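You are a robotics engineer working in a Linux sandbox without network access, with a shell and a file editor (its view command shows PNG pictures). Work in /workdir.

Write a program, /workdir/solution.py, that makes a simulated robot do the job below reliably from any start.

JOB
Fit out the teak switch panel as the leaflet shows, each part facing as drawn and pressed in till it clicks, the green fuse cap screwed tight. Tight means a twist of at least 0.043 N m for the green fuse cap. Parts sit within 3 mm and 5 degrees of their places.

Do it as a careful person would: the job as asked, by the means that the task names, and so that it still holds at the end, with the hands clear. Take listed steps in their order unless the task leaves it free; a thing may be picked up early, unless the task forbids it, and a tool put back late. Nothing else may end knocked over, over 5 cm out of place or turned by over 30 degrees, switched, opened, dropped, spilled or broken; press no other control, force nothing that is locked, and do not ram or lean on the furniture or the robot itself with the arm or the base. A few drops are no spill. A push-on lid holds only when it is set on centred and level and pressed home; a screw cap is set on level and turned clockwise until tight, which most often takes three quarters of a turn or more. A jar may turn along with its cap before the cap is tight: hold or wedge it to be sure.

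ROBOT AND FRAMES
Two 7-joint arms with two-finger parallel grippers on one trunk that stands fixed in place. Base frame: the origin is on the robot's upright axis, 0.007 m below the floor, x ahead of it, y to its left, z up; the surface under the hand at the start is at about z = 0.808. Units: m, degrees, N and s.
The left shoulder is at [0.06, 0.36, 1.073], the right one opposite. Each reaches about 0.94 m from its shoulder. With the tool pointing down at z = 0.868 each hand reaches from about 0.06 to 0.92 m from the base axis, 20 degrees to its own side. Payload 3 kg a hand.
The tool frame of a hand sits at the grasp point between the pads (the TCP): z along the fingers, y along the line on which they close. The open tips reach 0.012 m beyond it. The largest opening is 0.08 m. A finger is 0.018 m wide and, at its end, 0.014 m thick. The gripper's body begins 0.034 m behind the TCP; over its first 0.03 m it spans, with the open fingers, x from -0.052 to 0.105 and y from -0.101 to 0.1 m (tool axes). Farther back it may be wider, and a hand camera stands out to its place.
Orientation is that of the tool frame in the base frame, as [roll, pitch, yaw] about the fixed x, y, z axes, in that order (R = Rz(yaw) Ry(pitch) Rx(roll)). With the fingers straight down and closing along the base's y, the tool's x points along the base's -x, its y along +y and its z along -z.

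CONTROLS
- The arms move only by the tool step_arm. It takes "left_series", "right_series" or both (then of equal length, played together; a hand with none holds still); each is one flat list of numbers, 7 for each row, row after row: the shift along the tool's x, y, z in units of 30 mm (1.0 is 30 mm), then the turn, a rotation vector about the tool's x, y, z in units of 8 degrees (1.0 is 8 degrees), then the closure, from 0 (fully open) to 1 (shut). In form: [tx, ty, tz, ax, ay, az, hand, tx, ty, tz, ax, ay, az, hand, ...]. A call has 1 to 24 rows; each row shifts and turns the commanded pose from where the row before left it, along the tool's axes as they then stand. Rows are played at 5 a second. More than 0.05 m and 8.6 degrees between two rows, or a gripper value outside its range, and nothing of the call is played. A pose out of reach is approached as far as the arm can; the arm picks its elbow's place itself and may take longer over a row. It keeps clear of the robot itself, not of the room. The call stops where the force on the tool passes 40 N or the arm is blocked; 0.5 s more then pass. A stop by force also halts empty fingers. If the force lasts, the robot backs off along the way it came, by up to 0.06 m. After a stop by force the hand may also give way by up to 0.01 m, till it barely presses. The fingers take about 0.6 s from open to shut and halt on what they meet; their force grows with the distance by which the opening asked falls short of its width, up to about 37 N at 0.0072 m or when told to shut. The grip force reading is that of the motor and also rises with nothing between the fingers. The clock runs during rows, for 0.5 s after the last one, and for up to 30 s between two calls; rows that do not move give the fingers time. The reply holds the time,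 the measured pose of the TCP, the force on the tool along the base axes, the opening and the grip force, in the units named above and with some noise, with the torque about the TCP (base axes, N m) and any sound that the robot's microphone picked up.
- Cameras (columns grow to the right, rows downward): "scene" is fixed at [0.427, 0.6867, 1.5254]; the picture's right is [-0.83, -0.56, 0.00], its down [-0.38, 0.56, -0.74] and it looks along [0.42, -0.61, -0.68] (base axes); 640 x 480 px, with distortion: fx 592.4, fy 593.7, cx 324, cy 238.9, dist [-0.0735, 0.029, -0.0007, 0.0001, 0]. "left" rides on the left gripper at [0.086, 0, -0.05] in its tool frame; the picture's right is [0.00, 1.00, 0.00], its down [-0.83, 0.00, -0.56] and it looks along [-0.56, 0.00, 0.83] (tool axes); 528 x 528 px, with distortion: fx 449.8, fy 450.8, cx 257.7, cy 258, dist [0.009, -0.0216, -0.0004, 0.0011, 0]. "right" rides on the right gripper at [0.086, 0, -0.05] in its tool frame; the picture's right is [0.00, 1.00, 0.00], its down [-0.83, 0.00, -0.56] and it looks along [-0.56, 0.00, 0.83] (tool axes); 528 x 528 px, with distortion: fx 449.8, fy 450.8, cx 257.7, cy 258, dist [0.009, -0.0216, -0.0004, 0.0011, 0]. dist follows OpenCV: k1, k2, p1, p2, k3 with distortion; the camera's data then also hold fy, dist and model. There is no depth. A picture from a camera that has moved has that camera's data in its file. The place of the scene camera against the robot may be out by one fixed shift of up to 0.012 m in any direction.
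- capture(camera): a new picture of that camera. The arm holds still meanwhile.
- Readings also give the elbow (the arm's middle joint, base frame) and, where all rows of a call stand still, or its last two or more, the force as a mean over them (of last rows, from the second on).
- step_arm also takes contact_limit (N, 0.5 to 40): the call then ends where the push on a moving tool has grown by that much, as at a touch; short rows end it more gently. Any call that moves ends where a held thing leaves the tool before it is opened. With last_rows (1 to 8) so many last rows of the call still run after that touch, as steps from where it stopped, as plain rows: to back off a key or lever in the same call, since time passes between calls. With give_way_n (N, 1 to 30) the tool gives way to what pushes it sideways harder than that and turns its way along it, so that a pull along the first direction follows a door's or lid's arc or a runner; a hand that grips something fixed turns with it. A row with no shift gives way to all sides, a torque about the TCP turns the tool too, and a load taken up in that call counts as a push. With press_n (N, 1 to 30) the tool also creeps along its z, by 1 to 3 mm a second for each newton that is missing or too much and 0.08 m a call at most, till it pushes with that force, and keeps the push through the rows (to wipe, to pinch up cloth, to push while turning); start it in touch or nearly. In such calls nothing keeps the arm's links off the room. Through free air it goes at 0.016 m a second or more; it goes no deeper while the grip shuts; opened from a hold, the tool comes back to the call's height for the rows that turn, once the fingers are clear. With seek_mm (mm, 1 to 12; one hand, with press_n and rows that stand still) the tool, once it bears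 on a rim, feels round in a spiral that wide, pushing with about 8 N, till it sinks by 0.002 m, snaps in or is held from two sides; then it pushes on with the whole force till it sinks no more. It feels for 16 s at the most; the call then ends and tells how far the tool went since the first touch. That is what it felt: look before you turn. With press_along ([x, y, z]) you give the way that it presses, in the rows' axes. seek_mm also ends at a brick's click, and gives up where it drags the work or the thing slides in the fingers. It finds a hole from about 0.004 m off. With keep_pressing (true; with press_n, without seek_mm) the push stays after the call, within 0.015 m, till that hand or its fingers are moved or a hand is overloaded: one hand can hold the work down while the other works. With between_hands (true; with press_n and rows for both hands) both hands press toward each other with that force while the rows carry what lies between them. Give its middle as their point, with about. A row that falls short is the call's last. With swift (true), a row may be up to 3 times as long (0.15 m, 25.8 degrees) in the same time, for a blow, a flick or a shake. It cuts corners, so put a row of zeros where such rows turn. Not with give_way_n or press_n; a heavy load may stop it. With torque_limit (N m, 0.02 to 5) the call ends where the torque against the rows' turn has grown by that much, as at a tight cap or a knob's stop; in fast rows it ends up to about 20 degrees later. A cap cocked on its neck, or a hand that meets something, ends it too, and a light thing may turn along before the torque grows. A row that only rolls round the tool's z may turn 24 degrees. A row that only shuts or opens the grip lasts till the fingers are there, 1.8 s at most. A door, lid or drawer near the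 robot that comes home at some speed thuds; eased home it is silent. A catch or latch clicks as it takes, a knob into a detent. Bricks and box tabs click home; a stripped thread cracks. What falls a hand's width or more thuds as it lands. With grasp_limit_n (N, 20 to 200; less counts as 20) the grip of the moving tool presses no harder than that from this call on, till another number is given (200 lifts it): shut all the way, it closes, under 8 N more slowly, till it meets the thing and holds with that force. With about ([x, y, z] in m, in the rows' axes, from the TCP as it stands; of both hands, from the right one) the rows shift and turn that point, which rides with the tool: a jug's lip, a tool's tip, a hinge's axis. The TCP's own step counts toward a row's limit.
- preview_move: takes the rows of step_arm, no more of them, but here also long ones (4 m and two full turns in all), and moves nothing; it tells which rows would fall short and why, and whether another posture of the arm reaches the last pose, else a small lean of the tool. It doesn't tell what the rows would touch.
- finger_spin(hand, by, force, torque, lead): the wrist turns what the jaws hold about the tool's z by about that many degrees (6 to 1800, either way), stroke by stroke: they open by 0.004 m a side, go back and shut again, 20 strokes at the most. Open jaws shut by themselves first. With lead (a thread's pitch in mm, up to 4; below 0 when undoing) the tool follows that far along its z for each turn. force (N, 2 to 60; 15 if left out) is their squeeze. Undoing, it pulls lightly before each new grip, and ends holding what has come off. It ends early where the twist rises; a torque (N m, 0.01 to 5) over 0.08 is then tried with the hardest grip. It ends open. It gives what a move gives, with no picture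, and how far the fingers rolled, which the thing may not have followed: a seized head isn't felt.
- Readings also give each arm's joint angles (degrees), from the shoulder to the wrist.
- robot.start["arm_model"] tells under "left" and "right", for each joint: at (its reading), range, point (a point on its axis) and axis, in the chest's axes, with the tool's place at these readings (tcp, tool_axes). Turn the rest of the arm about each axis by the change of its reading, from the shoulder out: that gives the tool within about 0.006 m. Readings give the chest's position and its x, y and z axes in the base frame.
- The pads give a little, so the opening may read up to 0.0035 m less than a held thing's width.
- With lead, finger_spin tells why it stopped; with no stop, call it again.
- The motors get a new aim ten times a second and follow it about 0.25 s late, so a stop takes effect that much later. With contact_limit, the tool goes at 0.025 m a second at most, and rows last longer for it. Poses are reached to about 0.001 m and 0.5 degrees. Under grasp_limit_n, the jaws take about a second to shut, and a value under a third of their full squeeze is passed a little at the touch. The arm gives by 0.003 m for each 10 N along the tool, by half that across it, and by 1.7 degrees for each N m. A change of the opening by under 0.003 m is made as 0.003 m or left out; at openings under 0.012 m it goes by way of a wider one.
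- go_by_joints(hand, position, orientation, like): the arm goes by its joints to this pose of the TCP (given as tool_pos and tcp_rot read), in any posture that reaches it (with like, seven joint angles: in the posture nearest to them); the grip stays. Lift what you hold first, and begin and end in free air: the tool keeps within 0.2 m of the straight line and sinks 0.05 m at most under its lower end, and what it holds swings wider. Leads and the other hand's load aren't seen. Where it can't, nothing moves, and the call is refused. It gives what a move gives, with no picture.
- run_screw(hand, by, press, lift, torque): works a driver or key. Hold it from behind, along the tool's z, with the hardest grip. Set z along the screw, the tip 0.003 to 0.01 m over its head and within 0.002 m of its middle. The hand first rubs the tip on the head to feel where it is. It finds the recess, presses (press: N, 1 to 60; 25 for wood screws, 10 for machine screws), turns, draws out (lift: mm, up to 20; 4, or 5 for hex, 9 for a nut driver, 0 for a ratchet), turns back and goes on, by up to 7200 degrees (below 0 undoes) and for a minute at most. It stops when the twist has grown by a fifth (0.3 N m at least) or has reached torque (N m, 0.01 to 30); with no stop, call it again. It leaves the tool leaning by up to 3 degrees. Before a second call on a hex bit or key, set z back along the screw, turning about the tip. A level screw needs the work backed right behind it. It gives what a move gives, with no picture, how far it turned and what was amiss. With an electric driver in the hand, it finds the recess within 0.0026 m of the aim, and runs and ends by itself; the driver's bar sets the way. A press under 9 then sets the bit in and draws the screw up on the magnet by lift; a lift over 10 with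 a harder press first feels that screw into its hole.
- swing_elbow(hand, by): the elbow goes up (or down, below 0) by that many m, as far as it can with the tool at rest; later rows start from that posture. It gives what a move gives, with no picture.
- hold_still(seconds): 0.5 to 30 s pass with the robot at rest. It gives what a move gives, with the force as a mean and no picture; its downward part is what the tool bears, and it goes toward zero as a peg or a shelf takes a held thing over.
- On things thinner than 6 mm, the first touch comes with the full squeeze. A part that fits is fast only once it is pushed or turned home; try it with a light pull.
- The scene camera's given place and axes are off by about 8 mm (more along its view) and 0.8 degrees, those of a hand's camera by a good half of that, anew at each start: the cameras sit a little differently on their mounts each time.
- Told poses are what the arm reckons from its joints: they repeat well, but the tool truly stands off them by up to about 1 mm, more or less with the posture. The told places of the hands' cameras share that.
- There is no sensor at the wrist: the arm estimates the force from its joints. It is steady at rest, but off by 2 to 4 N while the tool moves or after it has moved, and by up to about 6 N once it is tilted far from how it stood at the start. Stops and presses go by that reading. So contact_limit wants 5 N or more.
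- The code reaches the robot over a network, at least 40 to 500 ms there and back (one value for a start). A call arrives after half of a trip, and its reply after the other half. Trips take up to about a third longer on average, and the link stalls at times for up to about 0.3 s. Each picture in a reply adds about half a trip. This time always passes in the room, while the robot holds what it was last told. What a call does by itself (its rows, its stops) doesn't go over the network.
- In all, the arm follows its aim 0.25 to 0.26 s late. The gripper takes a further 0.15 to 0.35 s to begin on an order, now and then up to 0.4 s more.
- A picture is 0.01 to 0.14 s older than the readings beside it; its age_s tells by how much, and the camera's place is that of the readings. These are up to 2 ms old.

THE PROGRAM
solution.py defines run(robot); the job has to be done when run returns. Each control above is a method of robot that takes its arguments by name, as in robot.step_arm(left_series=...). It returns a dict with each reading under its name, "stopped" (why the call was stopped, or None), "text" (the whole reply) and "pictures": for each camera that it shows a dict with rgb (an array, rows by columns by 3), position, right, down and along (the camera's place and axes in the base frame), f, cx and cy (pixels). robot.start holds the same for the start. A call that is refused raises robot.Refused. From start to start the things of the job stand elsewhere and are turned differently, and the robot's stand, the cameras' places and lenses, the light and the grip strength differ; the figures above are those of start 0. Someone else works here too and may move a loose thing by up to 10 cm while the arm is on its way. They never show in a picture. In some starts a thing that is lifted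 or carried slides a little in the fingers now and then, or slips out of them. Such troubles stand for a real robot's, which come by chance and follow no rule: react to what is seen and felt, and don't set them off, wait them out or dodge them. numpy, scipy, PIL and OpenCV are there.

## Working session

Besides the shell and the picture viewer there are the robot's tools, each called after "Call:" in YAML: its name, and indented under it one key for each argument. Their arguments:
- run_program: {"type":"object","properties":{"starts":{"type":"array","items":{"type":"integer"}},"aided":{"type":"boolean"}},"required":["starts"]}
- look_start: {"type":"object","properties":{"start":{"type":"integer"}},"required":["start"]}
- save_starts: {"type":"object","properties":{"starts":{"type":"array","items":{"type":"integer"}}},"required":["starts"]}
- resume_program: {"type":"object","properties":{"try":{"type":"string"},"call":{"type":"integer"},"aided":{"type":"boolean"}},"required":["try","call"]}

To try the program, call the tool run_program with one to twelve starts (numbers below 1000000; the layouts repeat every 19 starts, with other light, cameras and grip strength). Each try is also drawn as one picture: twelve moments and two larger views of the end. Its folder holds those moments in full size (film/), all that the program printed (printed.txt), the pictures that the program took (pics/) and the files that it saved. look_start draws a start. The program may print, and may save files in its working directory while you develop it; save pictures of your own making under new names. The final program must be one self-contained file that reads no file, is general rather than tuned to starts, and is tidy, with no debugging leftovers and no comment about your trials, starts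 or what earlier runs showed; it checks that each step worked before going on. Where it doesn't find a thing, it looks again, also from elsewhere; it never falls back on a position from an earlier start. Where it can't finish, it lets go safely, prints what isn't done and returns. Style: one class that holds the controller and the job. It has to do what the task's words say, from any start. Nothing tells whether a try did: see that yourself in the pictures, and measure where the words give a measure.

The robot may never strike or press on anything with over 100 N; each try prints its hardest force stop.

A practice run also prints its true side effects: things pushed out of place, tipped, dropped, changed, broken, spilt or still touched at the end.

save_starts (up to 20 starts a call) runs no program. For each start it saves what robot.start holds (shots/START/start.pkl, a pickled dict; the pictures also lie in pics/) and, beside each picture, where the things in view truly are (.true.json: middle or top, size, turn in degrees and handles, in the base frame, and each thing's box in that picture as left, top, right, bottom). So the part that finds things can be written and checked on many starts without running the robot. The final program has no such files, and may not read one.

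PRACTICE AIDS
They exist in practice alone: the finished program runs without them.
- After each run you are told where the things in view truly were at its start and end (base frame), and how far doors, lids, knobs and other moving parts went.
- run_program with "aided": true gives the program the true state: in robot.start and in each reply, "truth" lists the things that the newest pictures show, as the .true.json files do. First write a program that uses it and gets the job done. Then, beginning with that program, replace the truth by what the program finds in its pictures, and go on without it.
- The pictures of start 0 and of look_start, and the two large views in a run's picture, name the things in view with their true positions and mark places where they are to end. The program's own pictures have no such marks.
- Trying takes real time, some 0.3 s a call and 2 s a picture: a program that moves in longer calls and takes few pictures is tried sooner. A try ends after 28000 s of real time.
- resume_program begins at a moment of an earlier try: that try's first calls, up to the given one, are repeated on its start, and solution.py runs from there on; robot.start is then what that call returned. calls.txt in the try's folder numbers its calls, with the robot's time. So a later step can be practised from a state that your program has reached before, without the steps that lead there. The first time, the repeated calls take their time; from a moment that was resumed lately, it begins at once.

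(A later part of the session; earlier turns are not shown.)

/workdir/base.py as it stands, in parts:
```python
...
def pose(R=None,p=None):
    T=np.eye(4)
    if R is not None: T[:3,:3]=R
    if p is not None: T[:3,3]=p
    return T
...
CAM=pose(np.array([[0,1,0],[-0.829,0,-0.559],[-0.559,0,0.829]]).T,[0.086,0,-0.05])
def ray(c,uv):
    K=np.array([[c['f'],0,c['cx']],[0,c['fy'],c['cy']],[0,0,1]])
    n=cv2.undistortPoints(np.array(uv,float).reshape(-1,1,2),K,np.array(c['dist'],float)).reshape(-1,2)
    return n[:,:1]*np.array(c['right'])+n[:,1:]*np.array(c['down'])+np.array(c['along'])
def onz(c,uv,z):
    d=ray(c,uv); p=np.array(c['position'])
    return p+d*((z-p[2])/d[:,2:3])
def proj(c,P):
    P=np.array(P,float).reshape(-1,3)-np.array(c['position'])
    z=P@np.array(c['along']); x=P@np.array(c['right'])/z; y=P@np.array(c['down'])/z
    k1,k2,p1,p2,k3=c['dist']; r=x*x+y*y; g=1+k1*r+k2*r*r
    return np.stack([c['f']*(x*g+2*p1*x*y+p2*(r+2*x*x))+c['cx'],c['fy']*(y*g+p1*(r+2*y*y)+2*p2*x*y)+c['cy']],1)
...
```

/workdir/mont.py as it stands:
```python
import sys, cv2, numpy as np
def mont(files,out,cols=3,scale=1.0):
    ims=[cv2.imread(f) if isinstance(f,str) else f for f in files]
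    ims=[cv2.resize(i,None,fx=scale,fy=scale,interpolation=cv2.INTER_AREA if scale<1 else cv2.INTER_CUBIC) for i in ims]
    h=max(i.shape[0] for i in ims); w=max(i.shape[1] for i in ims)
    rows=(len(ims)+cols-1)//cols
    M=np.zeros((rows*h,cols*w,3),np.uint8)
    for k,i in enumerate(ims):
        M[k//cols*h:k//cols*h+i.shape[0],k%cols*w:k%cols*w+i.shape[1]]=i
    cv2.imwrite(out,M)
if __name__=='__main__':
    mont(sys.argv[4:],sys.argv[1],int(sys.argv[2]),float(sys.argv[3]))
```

View /workdir/v/a.png

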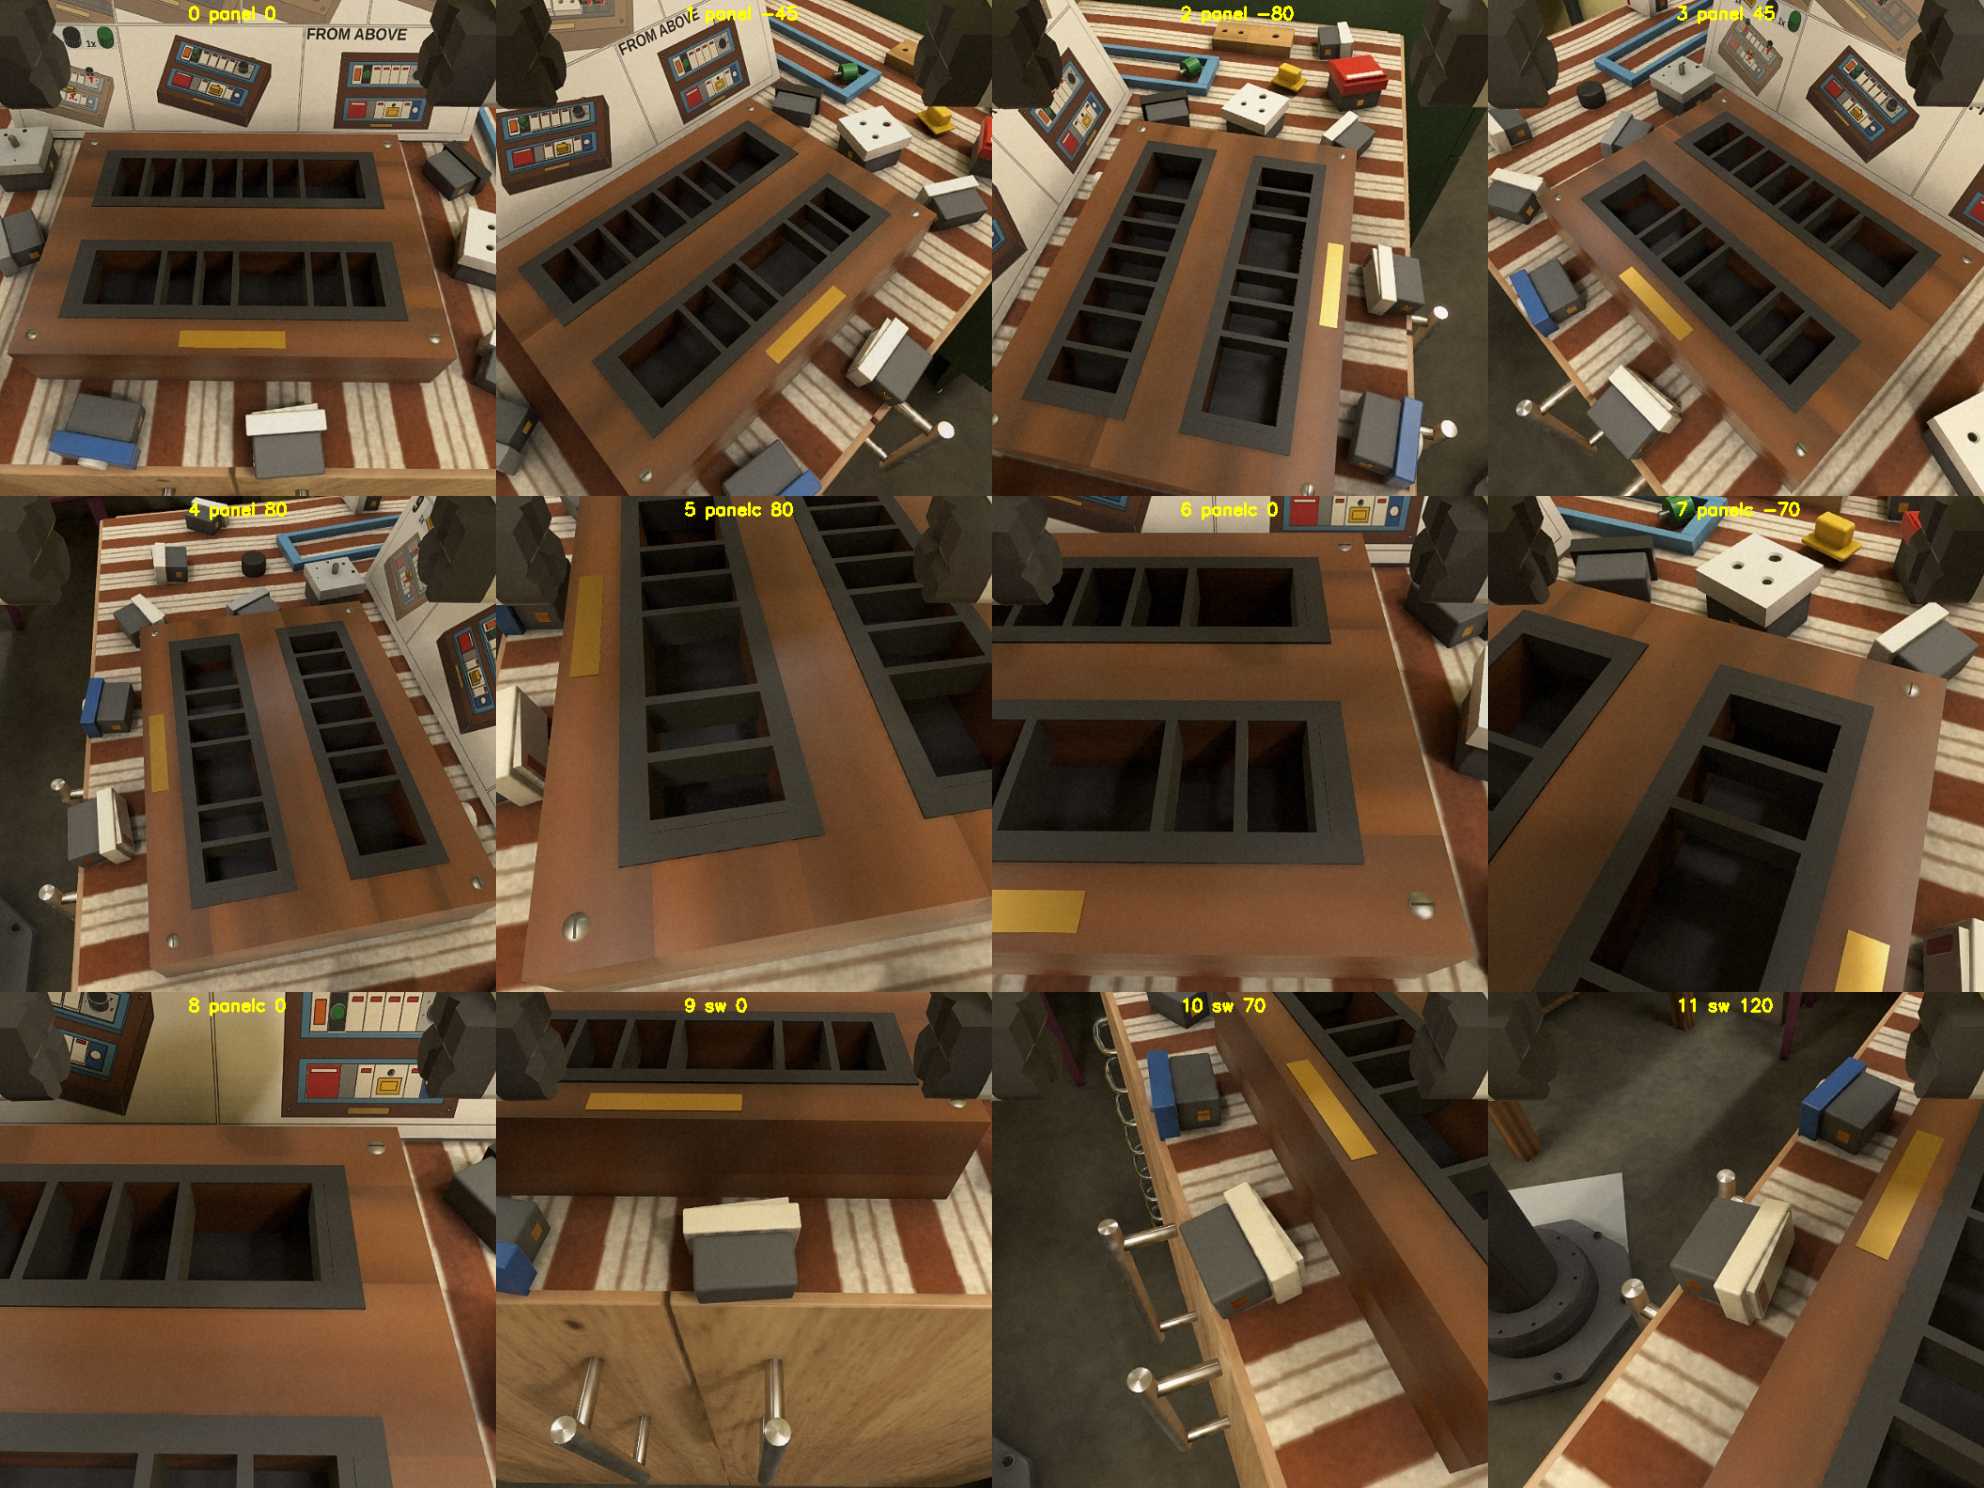

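View /workdir/v/b.png

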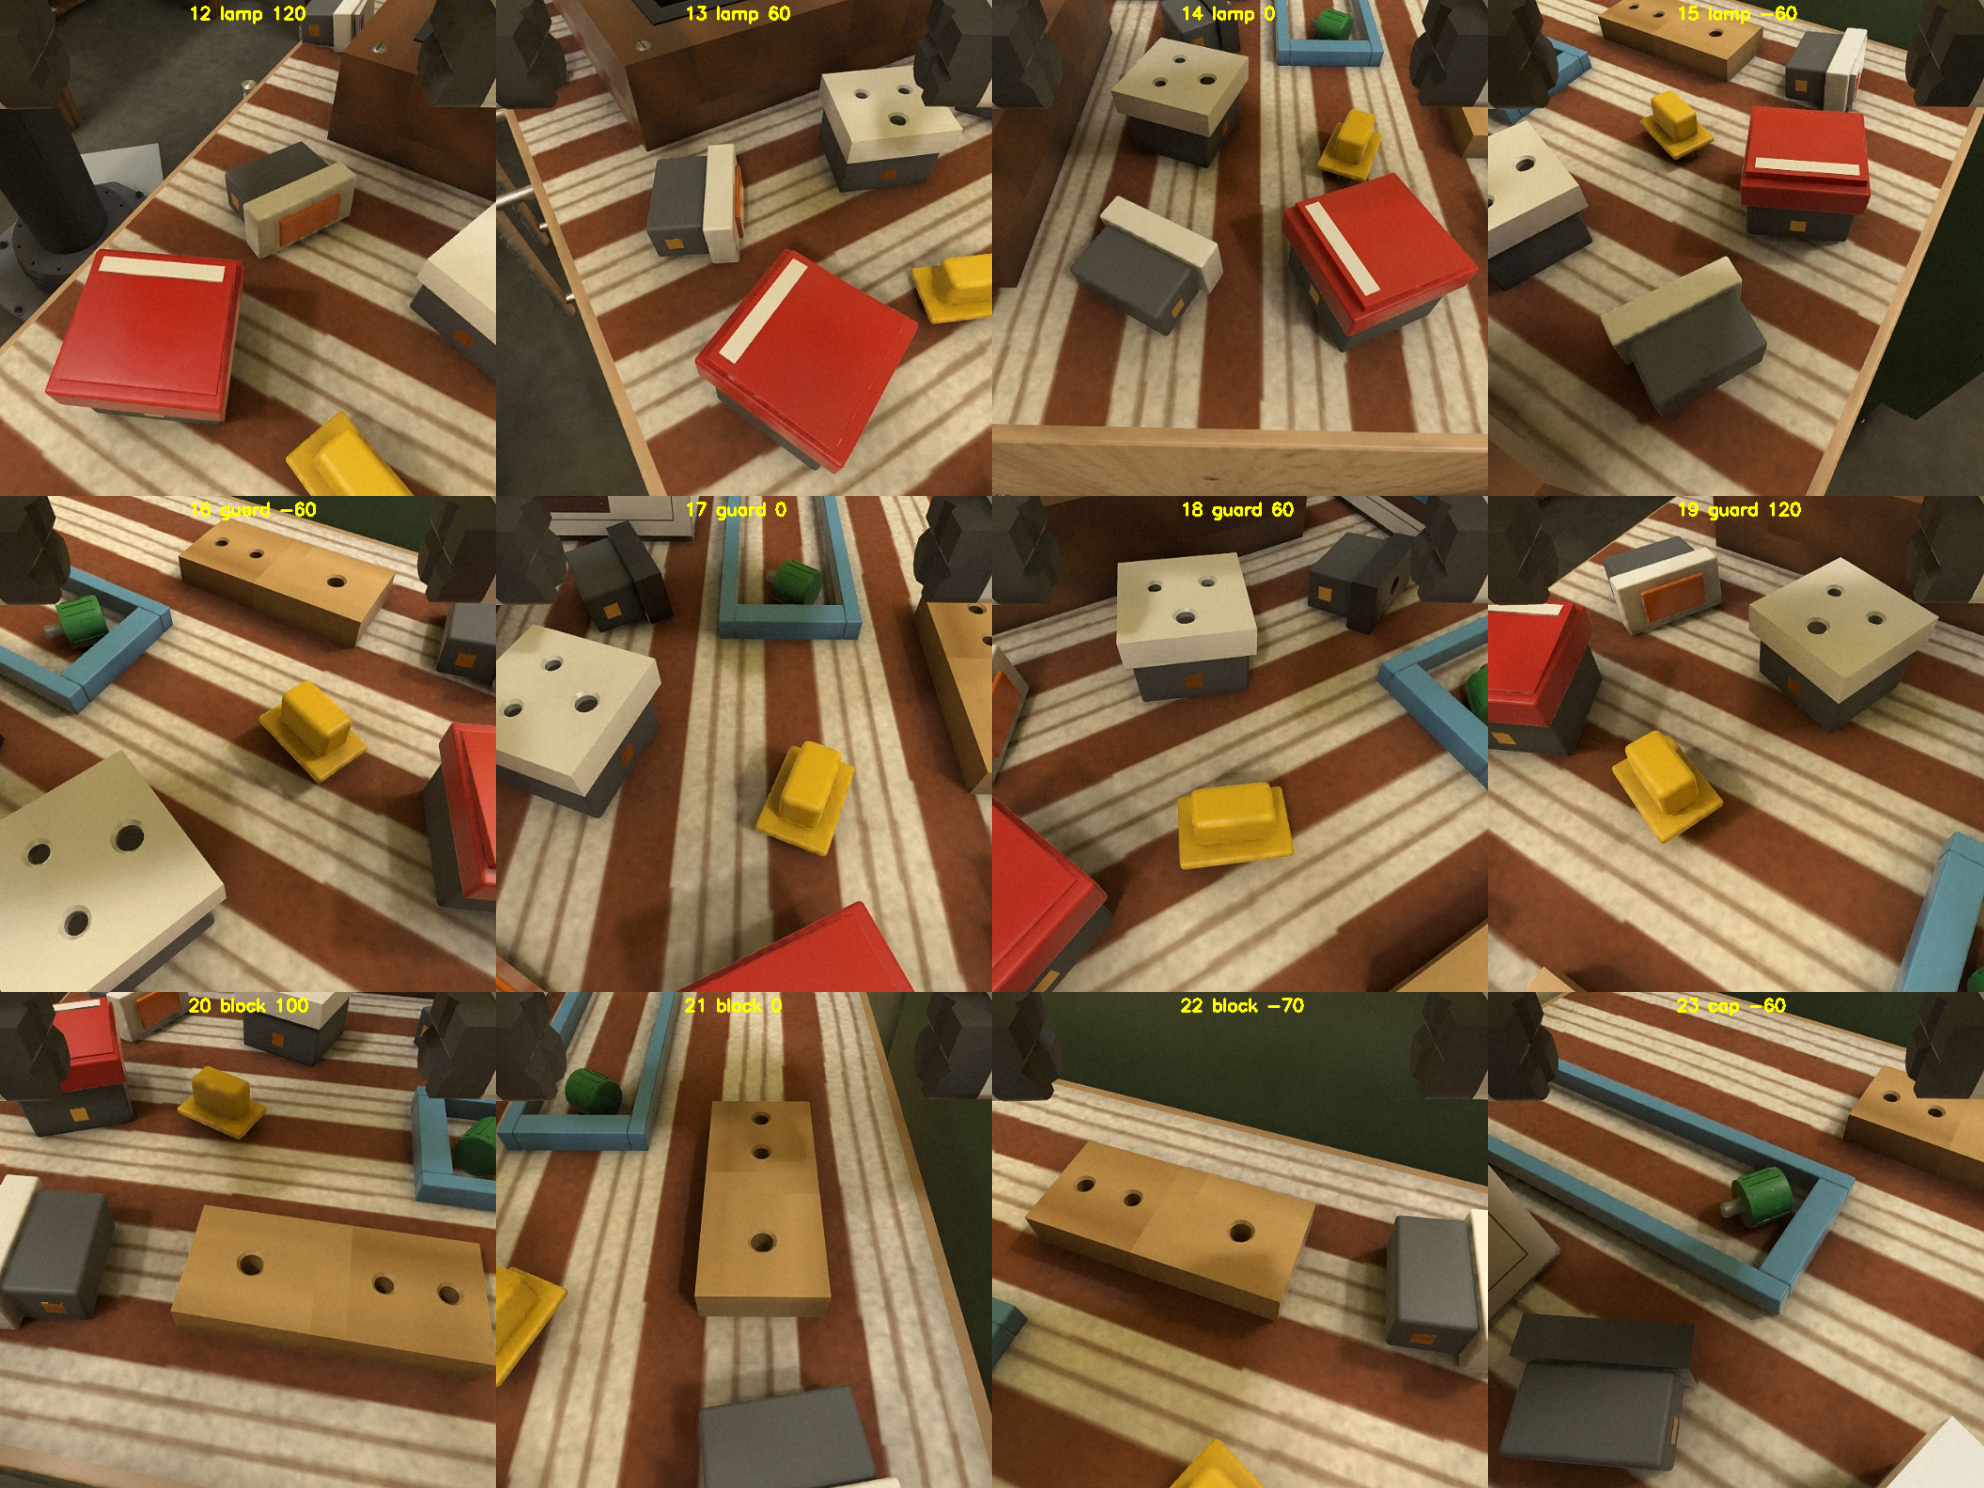

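View /workdir/v/c.png

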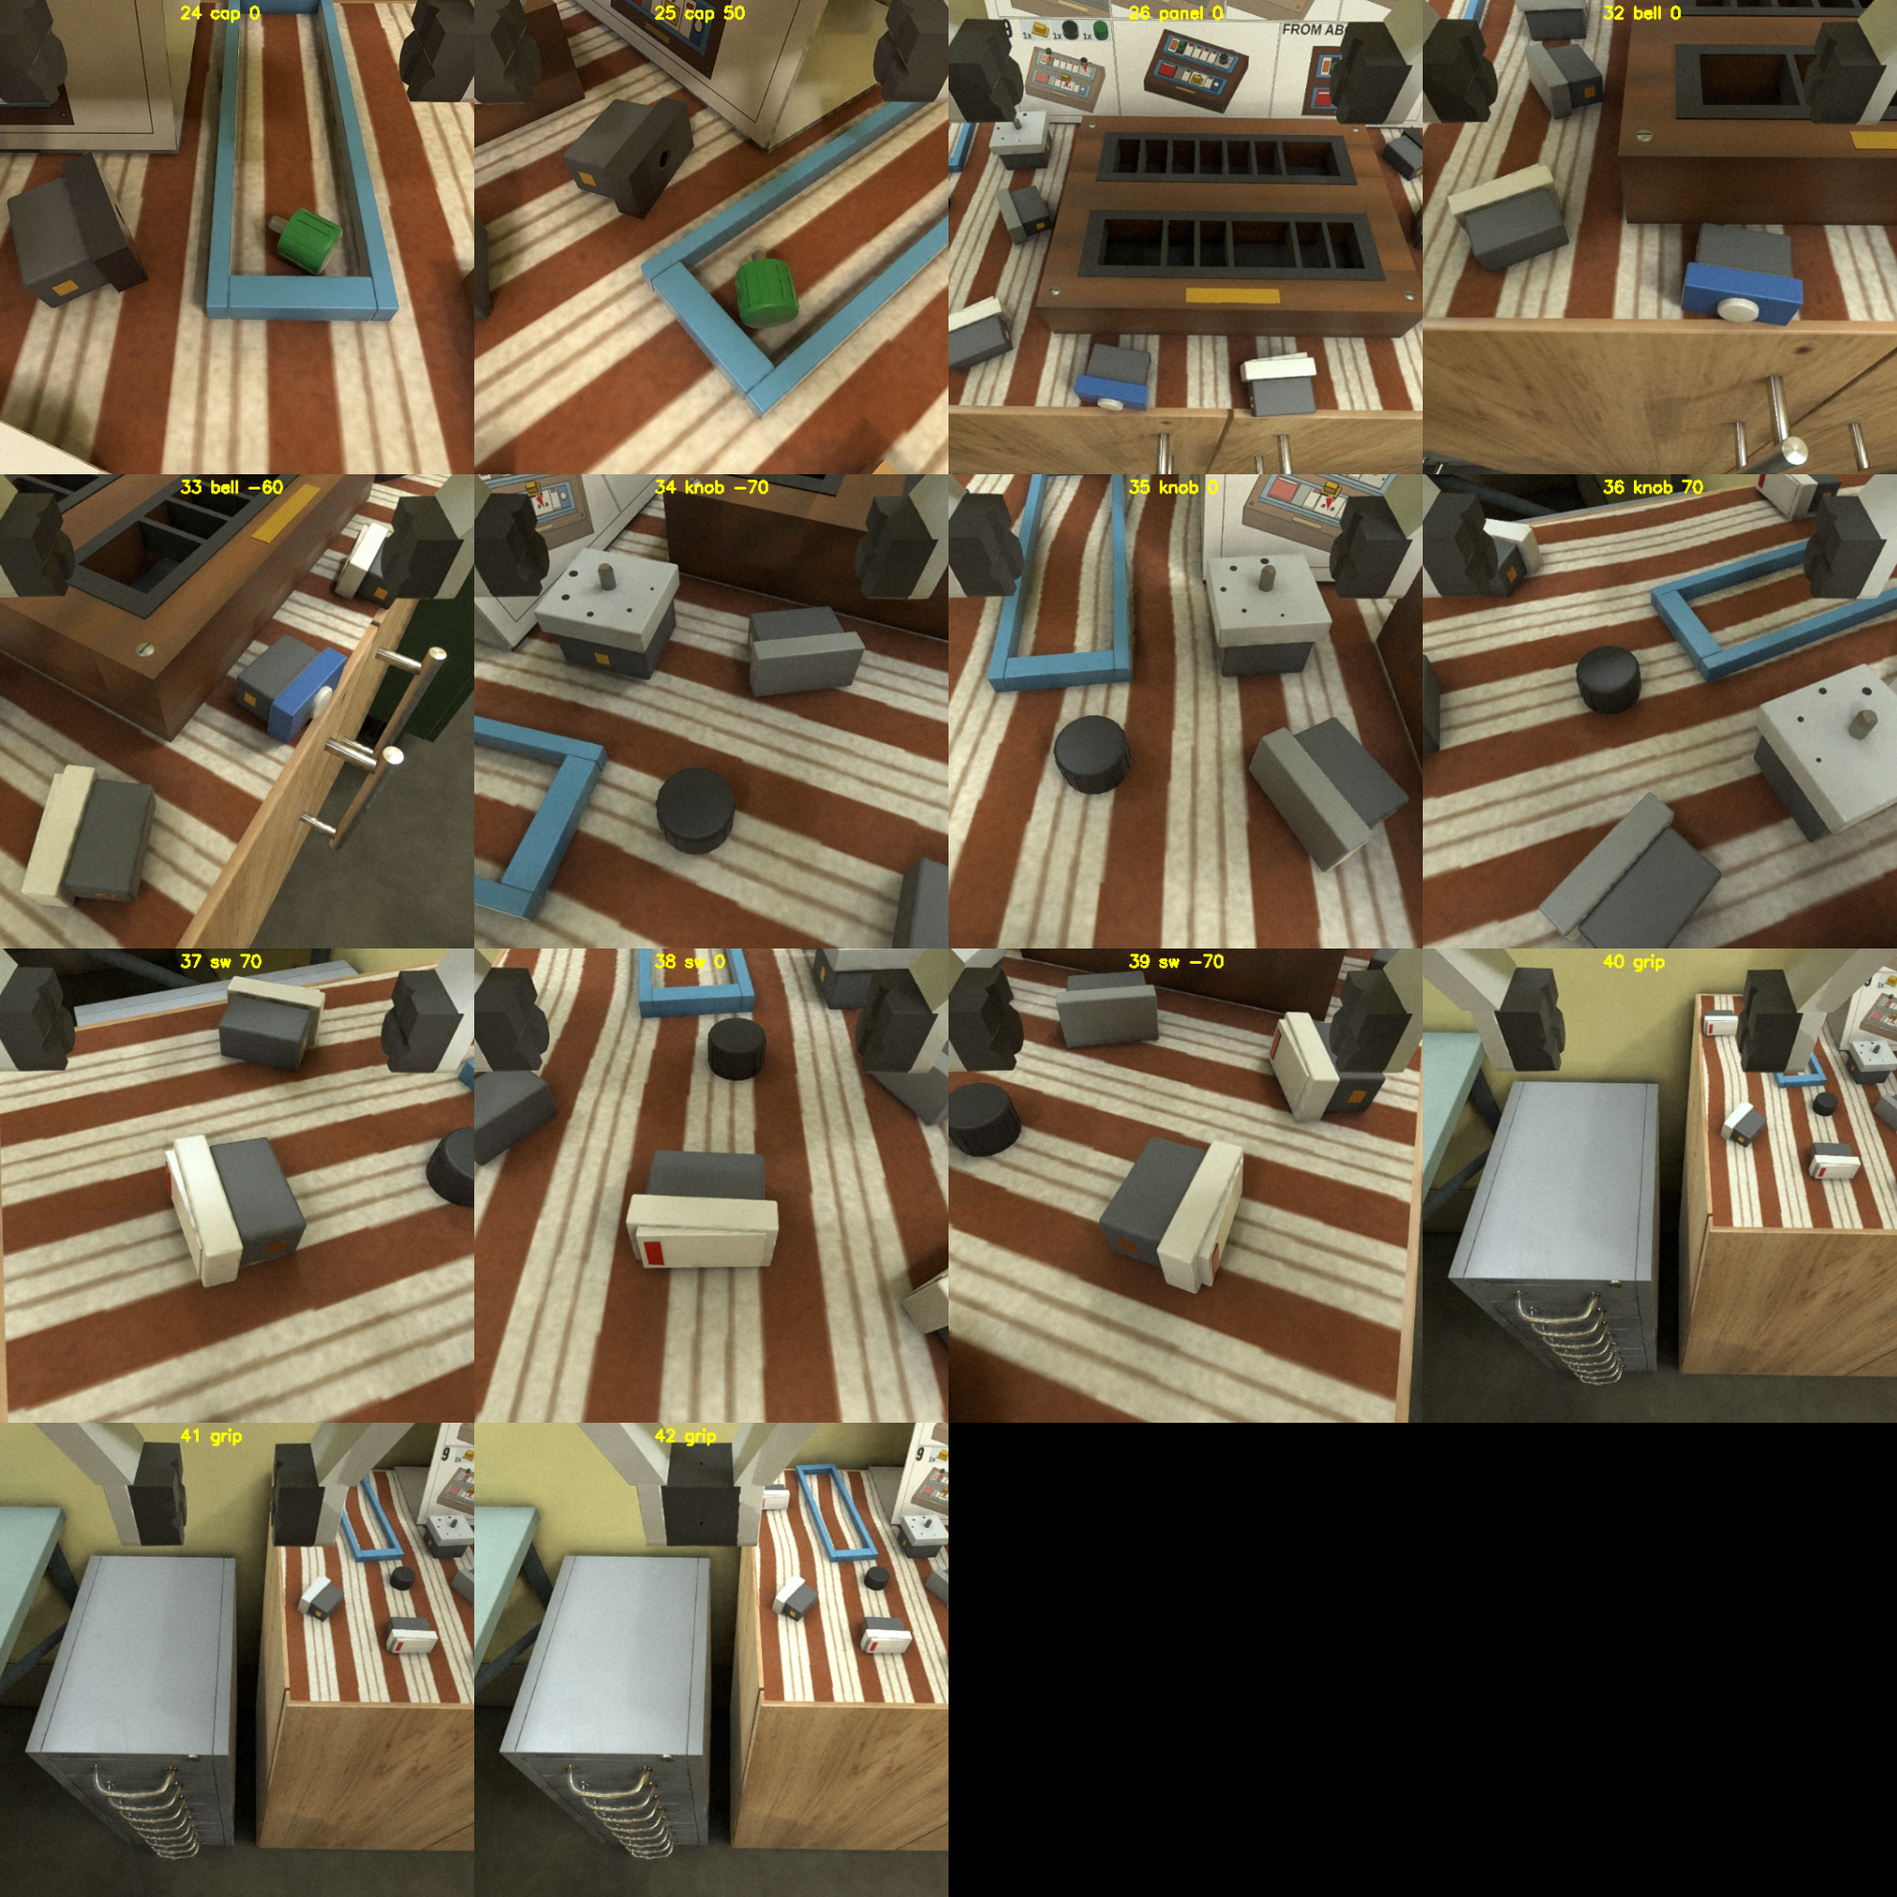

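```bash
cd /workdir; cat > ba.py <<'E'
from base import *
from scipy.optimize import least_squares
def camT(c): return pose(np.array([c['right'],c['down'],c['along']]).T,c['position'])
def norm(c,uv):
    K=np.array([[c['f'],0,c['cx']],[0,c['fy'],c['cy']],[0,0,1]])
    n=cv2.undistortPoints(np.array(uv,float).reshape(-1,1,2),K,np.array(c['dist'],float)).reshape(-1,2)
    return np.c_[n,np.ones(len(n))]
def ex(v): return pose(Rot.from_rotvec(v[3:]).as_matrix(),v[:3])
def setT(c,T):
    c=dict(c); c['right'],c['down'],c['along']=T[:3,:3].T; c['position']=T[:3,3]; return c
def ortho(c,T,ext,res):
    xs=np.arange(ext[1],ext[0],-res); ys=np.arange(ext[3],ext[2],-res)
    X,Y=np.meshgrid(xs,ys,indexing='ij'); P=np.stack([X,Y,0*X],-1).reshape(-1,3)@T[:3,:3].T+T[:3,3]
    uv=proj(c,P).reshape(X.shape+(2,)).astype(np.float32)
    return cv2.remap(c['rgb'],uv[...,0],uv[...,1],cv2.INTER_CUBIC),uv
def calib(S):
    sift=cv2.SIFT_create(3000,contrastThreshold=0.01); F=[]
    for c in S:
        ctr=onz(c,[(258,258)],0.807)[0]
        o,uv=ortho(c,pose(p=ctr),(-.2,.2,-.2,.2),0.0005)
        m=((uv>3)&(uv<524)).all(-1)&~((uv[...,1]>370)&(abs(uv[...,0]-258)>120))
        k,d=sift.detectAndCompute(cv2.cvtColor(o,cv2.COLOR_RGB2GRAY),m.astype(np.uint8))
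        p=np.array([q.pt for q in k],np.float32)
        u=cv2.remap(uv,p[None,:,0]-.25,p[None,:,1]-.25,cv2.INTER_LINEAR)[0]
        F.append((u,d,np.array([q.angle for q in k])))
    M=[]
    for i in range(len(S)):
        for j in range(i):
            if np.linalg.norm(S[i]['T'][:2,3]-S[j]['T'][:2,3])>0.2: continue
            mm=[(a.queryIdx,a.trainIdx) for a,b in cv2.BFMatcher().knnMatch(F[i][1],F[j][1],2) if a.distance<0.6*b.distance]
            if len(mm)<5: continue
            a,b=np.array(mm).T
            ok=(abs((F[i][2][a]-F[j][2][b]+180)%360-180)<12)&(np.linalg.norm(onz(S[i],F[i][0][a],.807)-onz(S[j],F[j][0][b],.807),axis=1)<0.06)
            if ok.sum()>5: M.append((i,j,norm(S[i],F[i][0][a[ok]]),norm(S[j],F[j][0][b[ok]])))
    def Ts(v): return [camT(c)@ex(v[:6] if c['hand']=='right' else v[6:12]) for c in S]
    def res(v):
        T=Ts(v); r=[]
        for i,j,a,b in M:
            n=np.cross(a@T[i][:3,:3].T,b@T[j][:3,:3].T); r.append(n@(T[i][:3,3]-T[j][:3,3])/np.linalg.norm(n,axis=1)*1000)
        return np.concatenate(r)
    v=np.zeros(12)
    for f in (3,1,.3): v=least_squares(res,v,loss='cauchy',f_scale=f,x_scale=.001).x
    print(len(M),len(res(v)),'med',np.median(abs(res(v))),np.median(abs(res(v*0))))
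    print(v[:3]*1000,np.degrees(v[3:6]),v[6:9]*1000,np.degrees(v[9:]))
    return [setT(c,T) for c,T in zip(S,Ts(v))]
if __name__=='__main__':
    S=pickle.load(open('runs/005_start3/shots.pkl','rb'))
    np.set_printoptions(precision=4,suppress=True)
    for k in (0,3,5,12,20,26,30,36,41):
        M=np.linalg.inv(CAM)@np.linalg.inv(S[k]['T'])@camT(S[k]); print(k,M[:3,3]*1000,Rot.from_matrix(M[:3,:3]).as_rotvec(degrees=True))
    pickle.dump(calib(S),open('cal3.pkl','wb'))
E
time python3 ba.py
```

```text
0 [-1.7402  0.1543 -1.2783] [-0.3574  0.1536  0.0584]
3 [-1.9108  0.8004 -1.7464] [-0.3222 -0.0843  0.1968]
5 [-1.6599  0.5151 -0.8523] [-0.3484  0.0087  0.0287]
12 [-0.9862  0.3034 -1.9709] [-0.2243 -0.1644  0.0786]
20 [-1.5172  0.3527 -1.9374] [-0.2688 -0.1062 -0.0824]
26 [ 1.3    -0.1388  0.027 ] [-0.2907  0.0777  0.0312]
30 [ 1.2172 -0.0177 -0.0051] [-0.3684 -0.1469  0.0085]
36 [0.7667 0.3414 0.6551] [-0.3332 -0.0038 -0.1102]
41 [ 1.138  -0.0361  0.0381] [-0.2899  0.0448  0.097 ]/workdir/ba.py:39: RuntimeWarning: invalid value encountered in divide
  n=np.cross(a@T[i][:3,:3].T,b@T[j][:3,:3].T); r.append(n@(T[i][:3,3]-T[j][:3,3])/np.linalg.norm(n,axis=1)*1000)
Traceback (most recent call last):
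  File "/workdir/ba.py", line 51, in <module>
    pickle.dump(calib(S),open('cal3.pkl','wb'))
                ~~~~~^^^
  File "/workdir/ba.py", line 42, in calib
    for f in (3,1,.3): v=least_squares(res,v,loss='cauchy',f_scale=f,x_scale=.001).x
                         ~~~~~~~~~~~~~^^^^^^^^^^^^^^^^^^^^^^^^^^^^^^^^^^^^^^^^^^^^
ValueError: Residuals are not finite in the initial point.

real	0m14.720s
user	0m27.697s
sys	0m0.744s
```

```bash
cd /workdir; sed -i 's/calib(S),open/calib(S[:41]),open/' ba.py; time python3 ba.py | tail -2; python3 - <<'E'
from ba import *
from mont import mont
S=pickle.load(open('cal3.pkl','rb'))
best=[]
for z in np.arange(0.84,0.86,0.0005):
    O=[cv2.cvtColor(ortho(S[k],pose(p=[0.74,-0.05,z]),(-.08,.08,-.1,.1),0.0005)[0],cv2.COLOR_RGB2GRAY).astype(float) for k in (0,1,2,3,4)]
    O=[o-cv2.GaussianBlur(o,(0,0),3) for o in O]
    best.append((np.mean(np.mean(O,0)**2),z))
print(sorted(best)[-3:])
z=max(best)[1]
O=[ortho(S[k],pose(p=[0.74,-0.05,z]),(-.11,.13,-.14,.14),0.0002)[0] for k in (0,1,2,3,4,26,27,28,29,30)]
cv2.imwrite('v/a.png',(255*(np.median(O,0)[...,::-1]/255)**0.7).astype(np.uint8))
E
```

```text
216 4276 med 0.2369535281788755 2.2575116368838013
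[-0.009   2.5611  1.4088] [-0.1556 -0.0876  0.2293] [-3.2473  6.3442 -9.4723] [-0.033  -0.6582 -0.084 ]
[(np.float64(25.289079786027404), np.float64(0.8584999999999979)), (np.float64(26.972495631438385), np.float64(0.8594999999999978)), (np.float64(28.2884178752007), np.float64(0.8589999999999979))]
real	0m16.920s
user	0m31.833s
sys	0m0.713s
```

View /workdir/v/a.png

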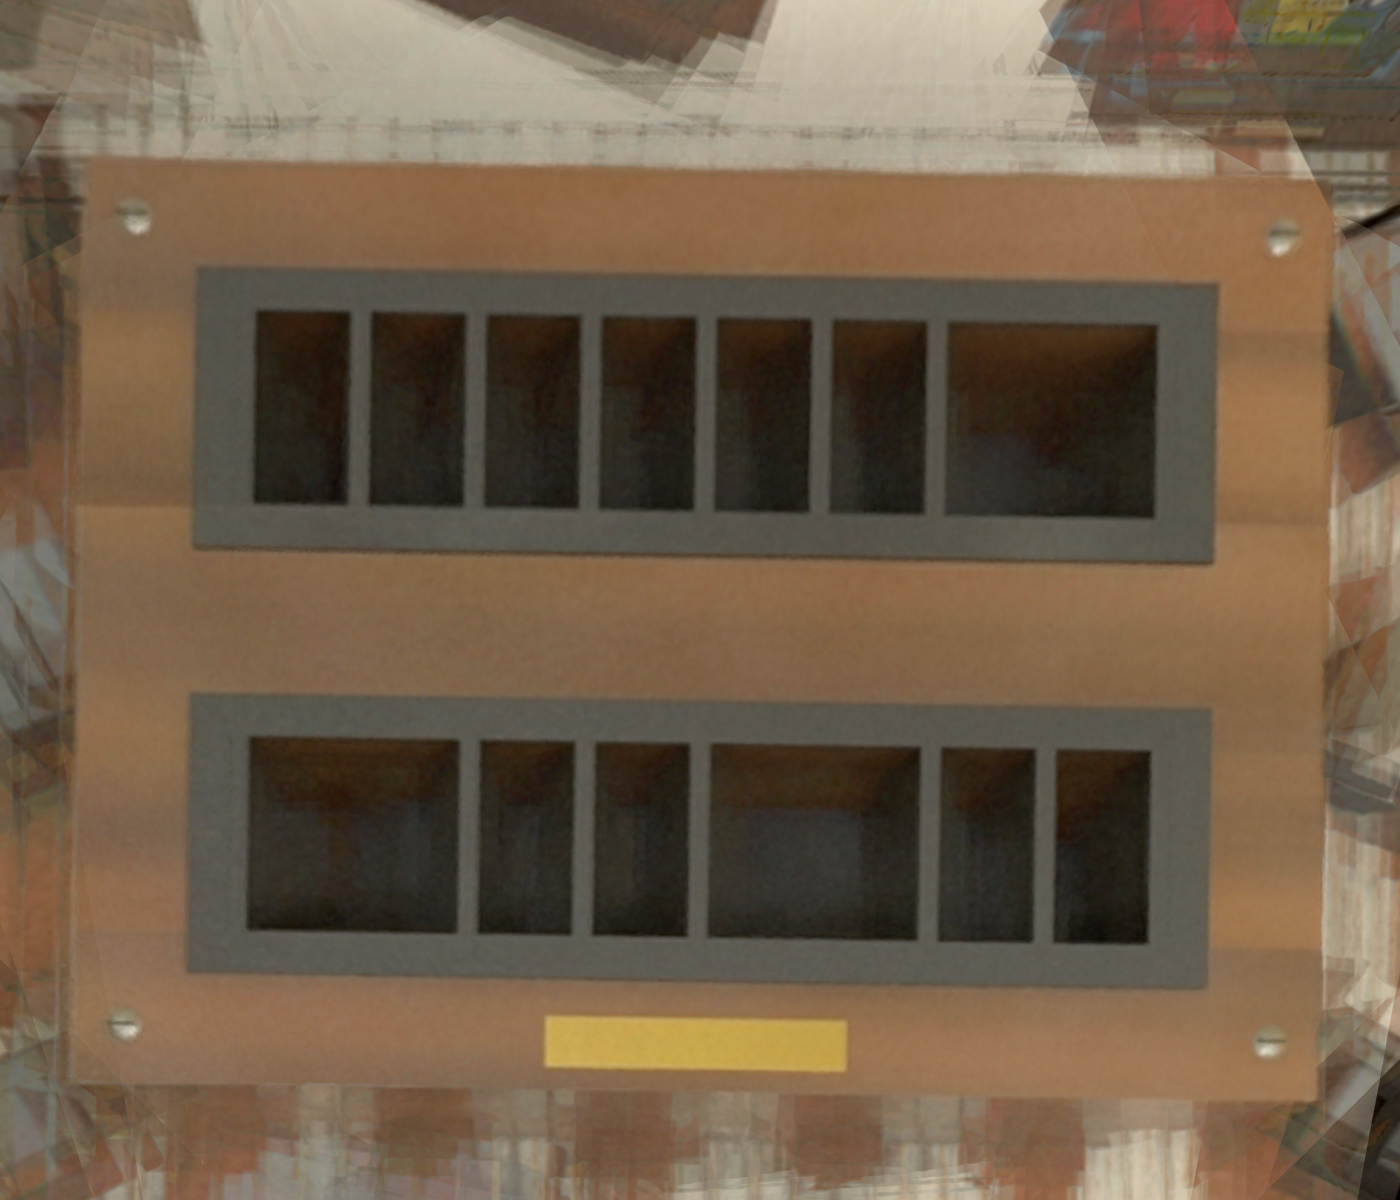

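```bash
cd /workdir; python3 - <<'E'
from ba import *
S=pickle.load(open('cal3.pkl','rb'))
def sweep(ks,p,ext,zs):
    best=[]
    for z in zs:
        O=[cv2.cvtColor(ortho(S[k],pose(p=[p[0],p[1],z]),ext,0.0004)[0],cv2.COLOR_RGB2GRAY).astype(float) for k in ks]
        O=[np.clip(o-cv2.GaussianBlur(o,(0,0),3),-8,8) for o in O]
        best.append((np.mean(np.mean(O,0)**2),z))
    return max(best)[1]
zr=sweep([16,17,18,19],(0.76,-0.3),(-.02,.02,-.025,.025),np.arange(.795,.82,.0002))
zr2=sweep([12,13,14,15],(0.68,-0.26),(-.02,.02,-.015,.015),np.arange(.795,.82,.0002))
zl=sweep([34,35,36],(0.775,0.17),(-.02,.02,-.02,.02),np.arange(.795,.82,.0002))
pr=sweep([0,1,2,3,4],(0.74,-.05),(-.08,.08,-.1,.1),np.arange(.855,.863,.0002))
pr2=sweep([5,6,7],(0.71,-.11),(-.03,.03,-.03,.03),np.arange(.855,.863,.0002))
pl=sweep([26,27,28,29,30],(0.72,-.05),(-.06,.06,-.1,.1),np.arange(.855,.863,.0002))
print(zr,zr2,zl,pr,pr2,pl)
dz=0.8065-(zr+zr2+zl)/3
for c in S: c['position']=c['position']+[0,0,dz]
pickle.dump(S,open('cal3z.pkl','wb'))
E
mkdir -p src; cat > src/a_geometry.py <<'E'
"""Fits out the teak switch panel as its leaflet shows."""
import itertools
from types import SimpleNamespace as Record

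import cv2
import numpy as np
from scipy.spatial import ConvexHull
from scipy.spatial.transform import Rotation

MM = 0.001


# Rigid motions, as 4 x 4 matrices.

def shift(x=0.0, y=0.0, z=0.0):
    T = np.eye(4)
    T[:3, 3] = x, y, z
    return T


def turn(axis, degrees):
    i, j = {"x": (1, 2), "y": (2, 0), "z": (0, 1)}[axis]
    c, s = np.cos(np.radians(degrees)), np.sin(np.radians(degrees))
    T = np.eye(4)
    T[i, i], T[i, j], T[j, i], T[j, j] = c, -s, s, c
    return T


def rigid(R, p):
    T = shift(*p)
    T[:3, :3] = R
    return T


def nudge(v):
    """The motion given by a shift v[:3] and a rotation vector v[3:]."""
    return rigid(cv2.Rodrigues(np.array(v[3:], float))[0], v[:3])


def inverse(T):
    return rigid(T[:3, :3].T, -T[:3, :3].T @ T[:3, 3])


def apply(T, points):
    return np.asarray(points) @ T[:3, :3].T + T[:3, 3]


def rotvec(R):
    return Rotation.from_matrix(R).as_rotvec()


def angle(A, B):
    cosine = (np.sum(A[:3, :3] * B[:3, :3]) - 1) / 2
    return np.degrees(np.arccos(np.clip(cosine, -1, 1)))


def distance(A, B):
    return np.linalg.norm(A[:3, 3] - B[:3, 3])


def heading(v):
    return np.degrees(np.arctan2(v[1], v[0]))


def unit(v):
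    return v / (np.linalg.norm(v, axis=-1, keepdims=True) + 1e-12)


E
cat > meas.py <<'E'
exec(open('src/a_geometry.py').read())
import pickle
from base import proj,onz,ray
from mont import mont
S=pickle.load(open('cal3z.pkl','rb'))
def boxe(sx,sy,z0,z1,T=np.eye(4)):
    V=apply(T,np.array([[x*sx/2,y*sy/2,z] for z in (z0,z1) for x,y in ((-1,-1),(1,-1),(1,1),(-1,1))])*MM)
    return [(V[a],V[b]) for a,b in [(0,1),(1,2),(2,3),(3,0),(4,5),(5,6),(6,7),(7,4),(0,4),(1,5),(2,6),(3,7)]]
def cyle(d,z0,z1,x=0,y=0):
    a=np.linspace(0,2*np.pi,25); E=[]
    for z in (z0,z1):
        V=np.c_[x+d/2*np.cos(a),y+d/2*np.sin(a),0*a+z]*MM; E+=list(zip(V[:-1],V[1:]))
    return E
def crop(c,T,E,r=0.036,n=480,gam=0.7,ctr=None):
    ctr=apply(T,np.mean([e[0] for e in E],0)) if ctr is None else ctr
    u=proj(c,ctr)[0]; s=n/(2*r*450/np.linalg.norm(ctr-c['position']))
    A=np.array([[-s,0,n/2+s*u[0]],[0,-s,n/2+s*u[1]]])
    im=cv2.warpAffine((255*(c['rgb'][...,::-1]/255)**gam).astype(np.uint8),A,(n,n),flags=cv2.INTER_CUBIC)
    o=im.copy()
    for e in E:
        p=(proj(c,apply(T,np.array(e)))@A[:,:2].T+A[:,2])*16
        cv2.line(o,tuple(p[0].astype(int)),tuple(p[1].astype(int)),(255,0,255),1,cv2.LINE_AA,4)
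    return cv2.addWeighted(im,.35,o,.65,0),A
def tri(obs):
    A=np.zeros((3,3));b=np.zeros(3)
    for c,uv in obs:
        d=unit(ray(c,[uv])[0]); M=np.eye(3)-np.outer(d,d); A+=M; b+=M@c['position']
    return np.linalg.solve(A,b)
E
python3 - <<'E'
from meas import *
# part frame: x long axis toward the marker, z up, origin under the head
def mod(w): return boxe(45,w,0,11)+boxe(38,w-4,-22,0)
I=[]
def lying(c,yaw,h,tilt=85): return shift(*c)@turn('z',yaw+90)@turn('x',-tilt)@shift(0,0,(22-h/2)*MM)
T=lying([0.683,0.215,0.8168],-3,36)
for k in (37,38,39): I.append(crop(S[k],T,mod(22))[0])
T=lying([0.756,0.117,0.8168],-61,33)
for k in (35,): I.append(crop(S[k],T,mod(22))[0])
T=shift(0.739,-0.234,0.8285)@turn('z',159+90)
for k in (16,17,18,19): I.append(crop(S[k],T,mod(45)+cyle(6,11,11,11,0)+cyle(5,11,11,-6,9.5)+cyle(5,11,11,-6,-9.5),0.045)[0])
T=shift(0.65,-0.304,0.8285)@turn('z',24+90)
for k in (12,13,14,15): I.append(crop(S[k],T,mod(45),0.045)[0])
mont(I,'v/a.png',4)
E
```

```text
0.813399999999998 0.8129999999999981 0.813999999999998 0.8591999999999995 0.8591999999999995 0.8591999999999995
```

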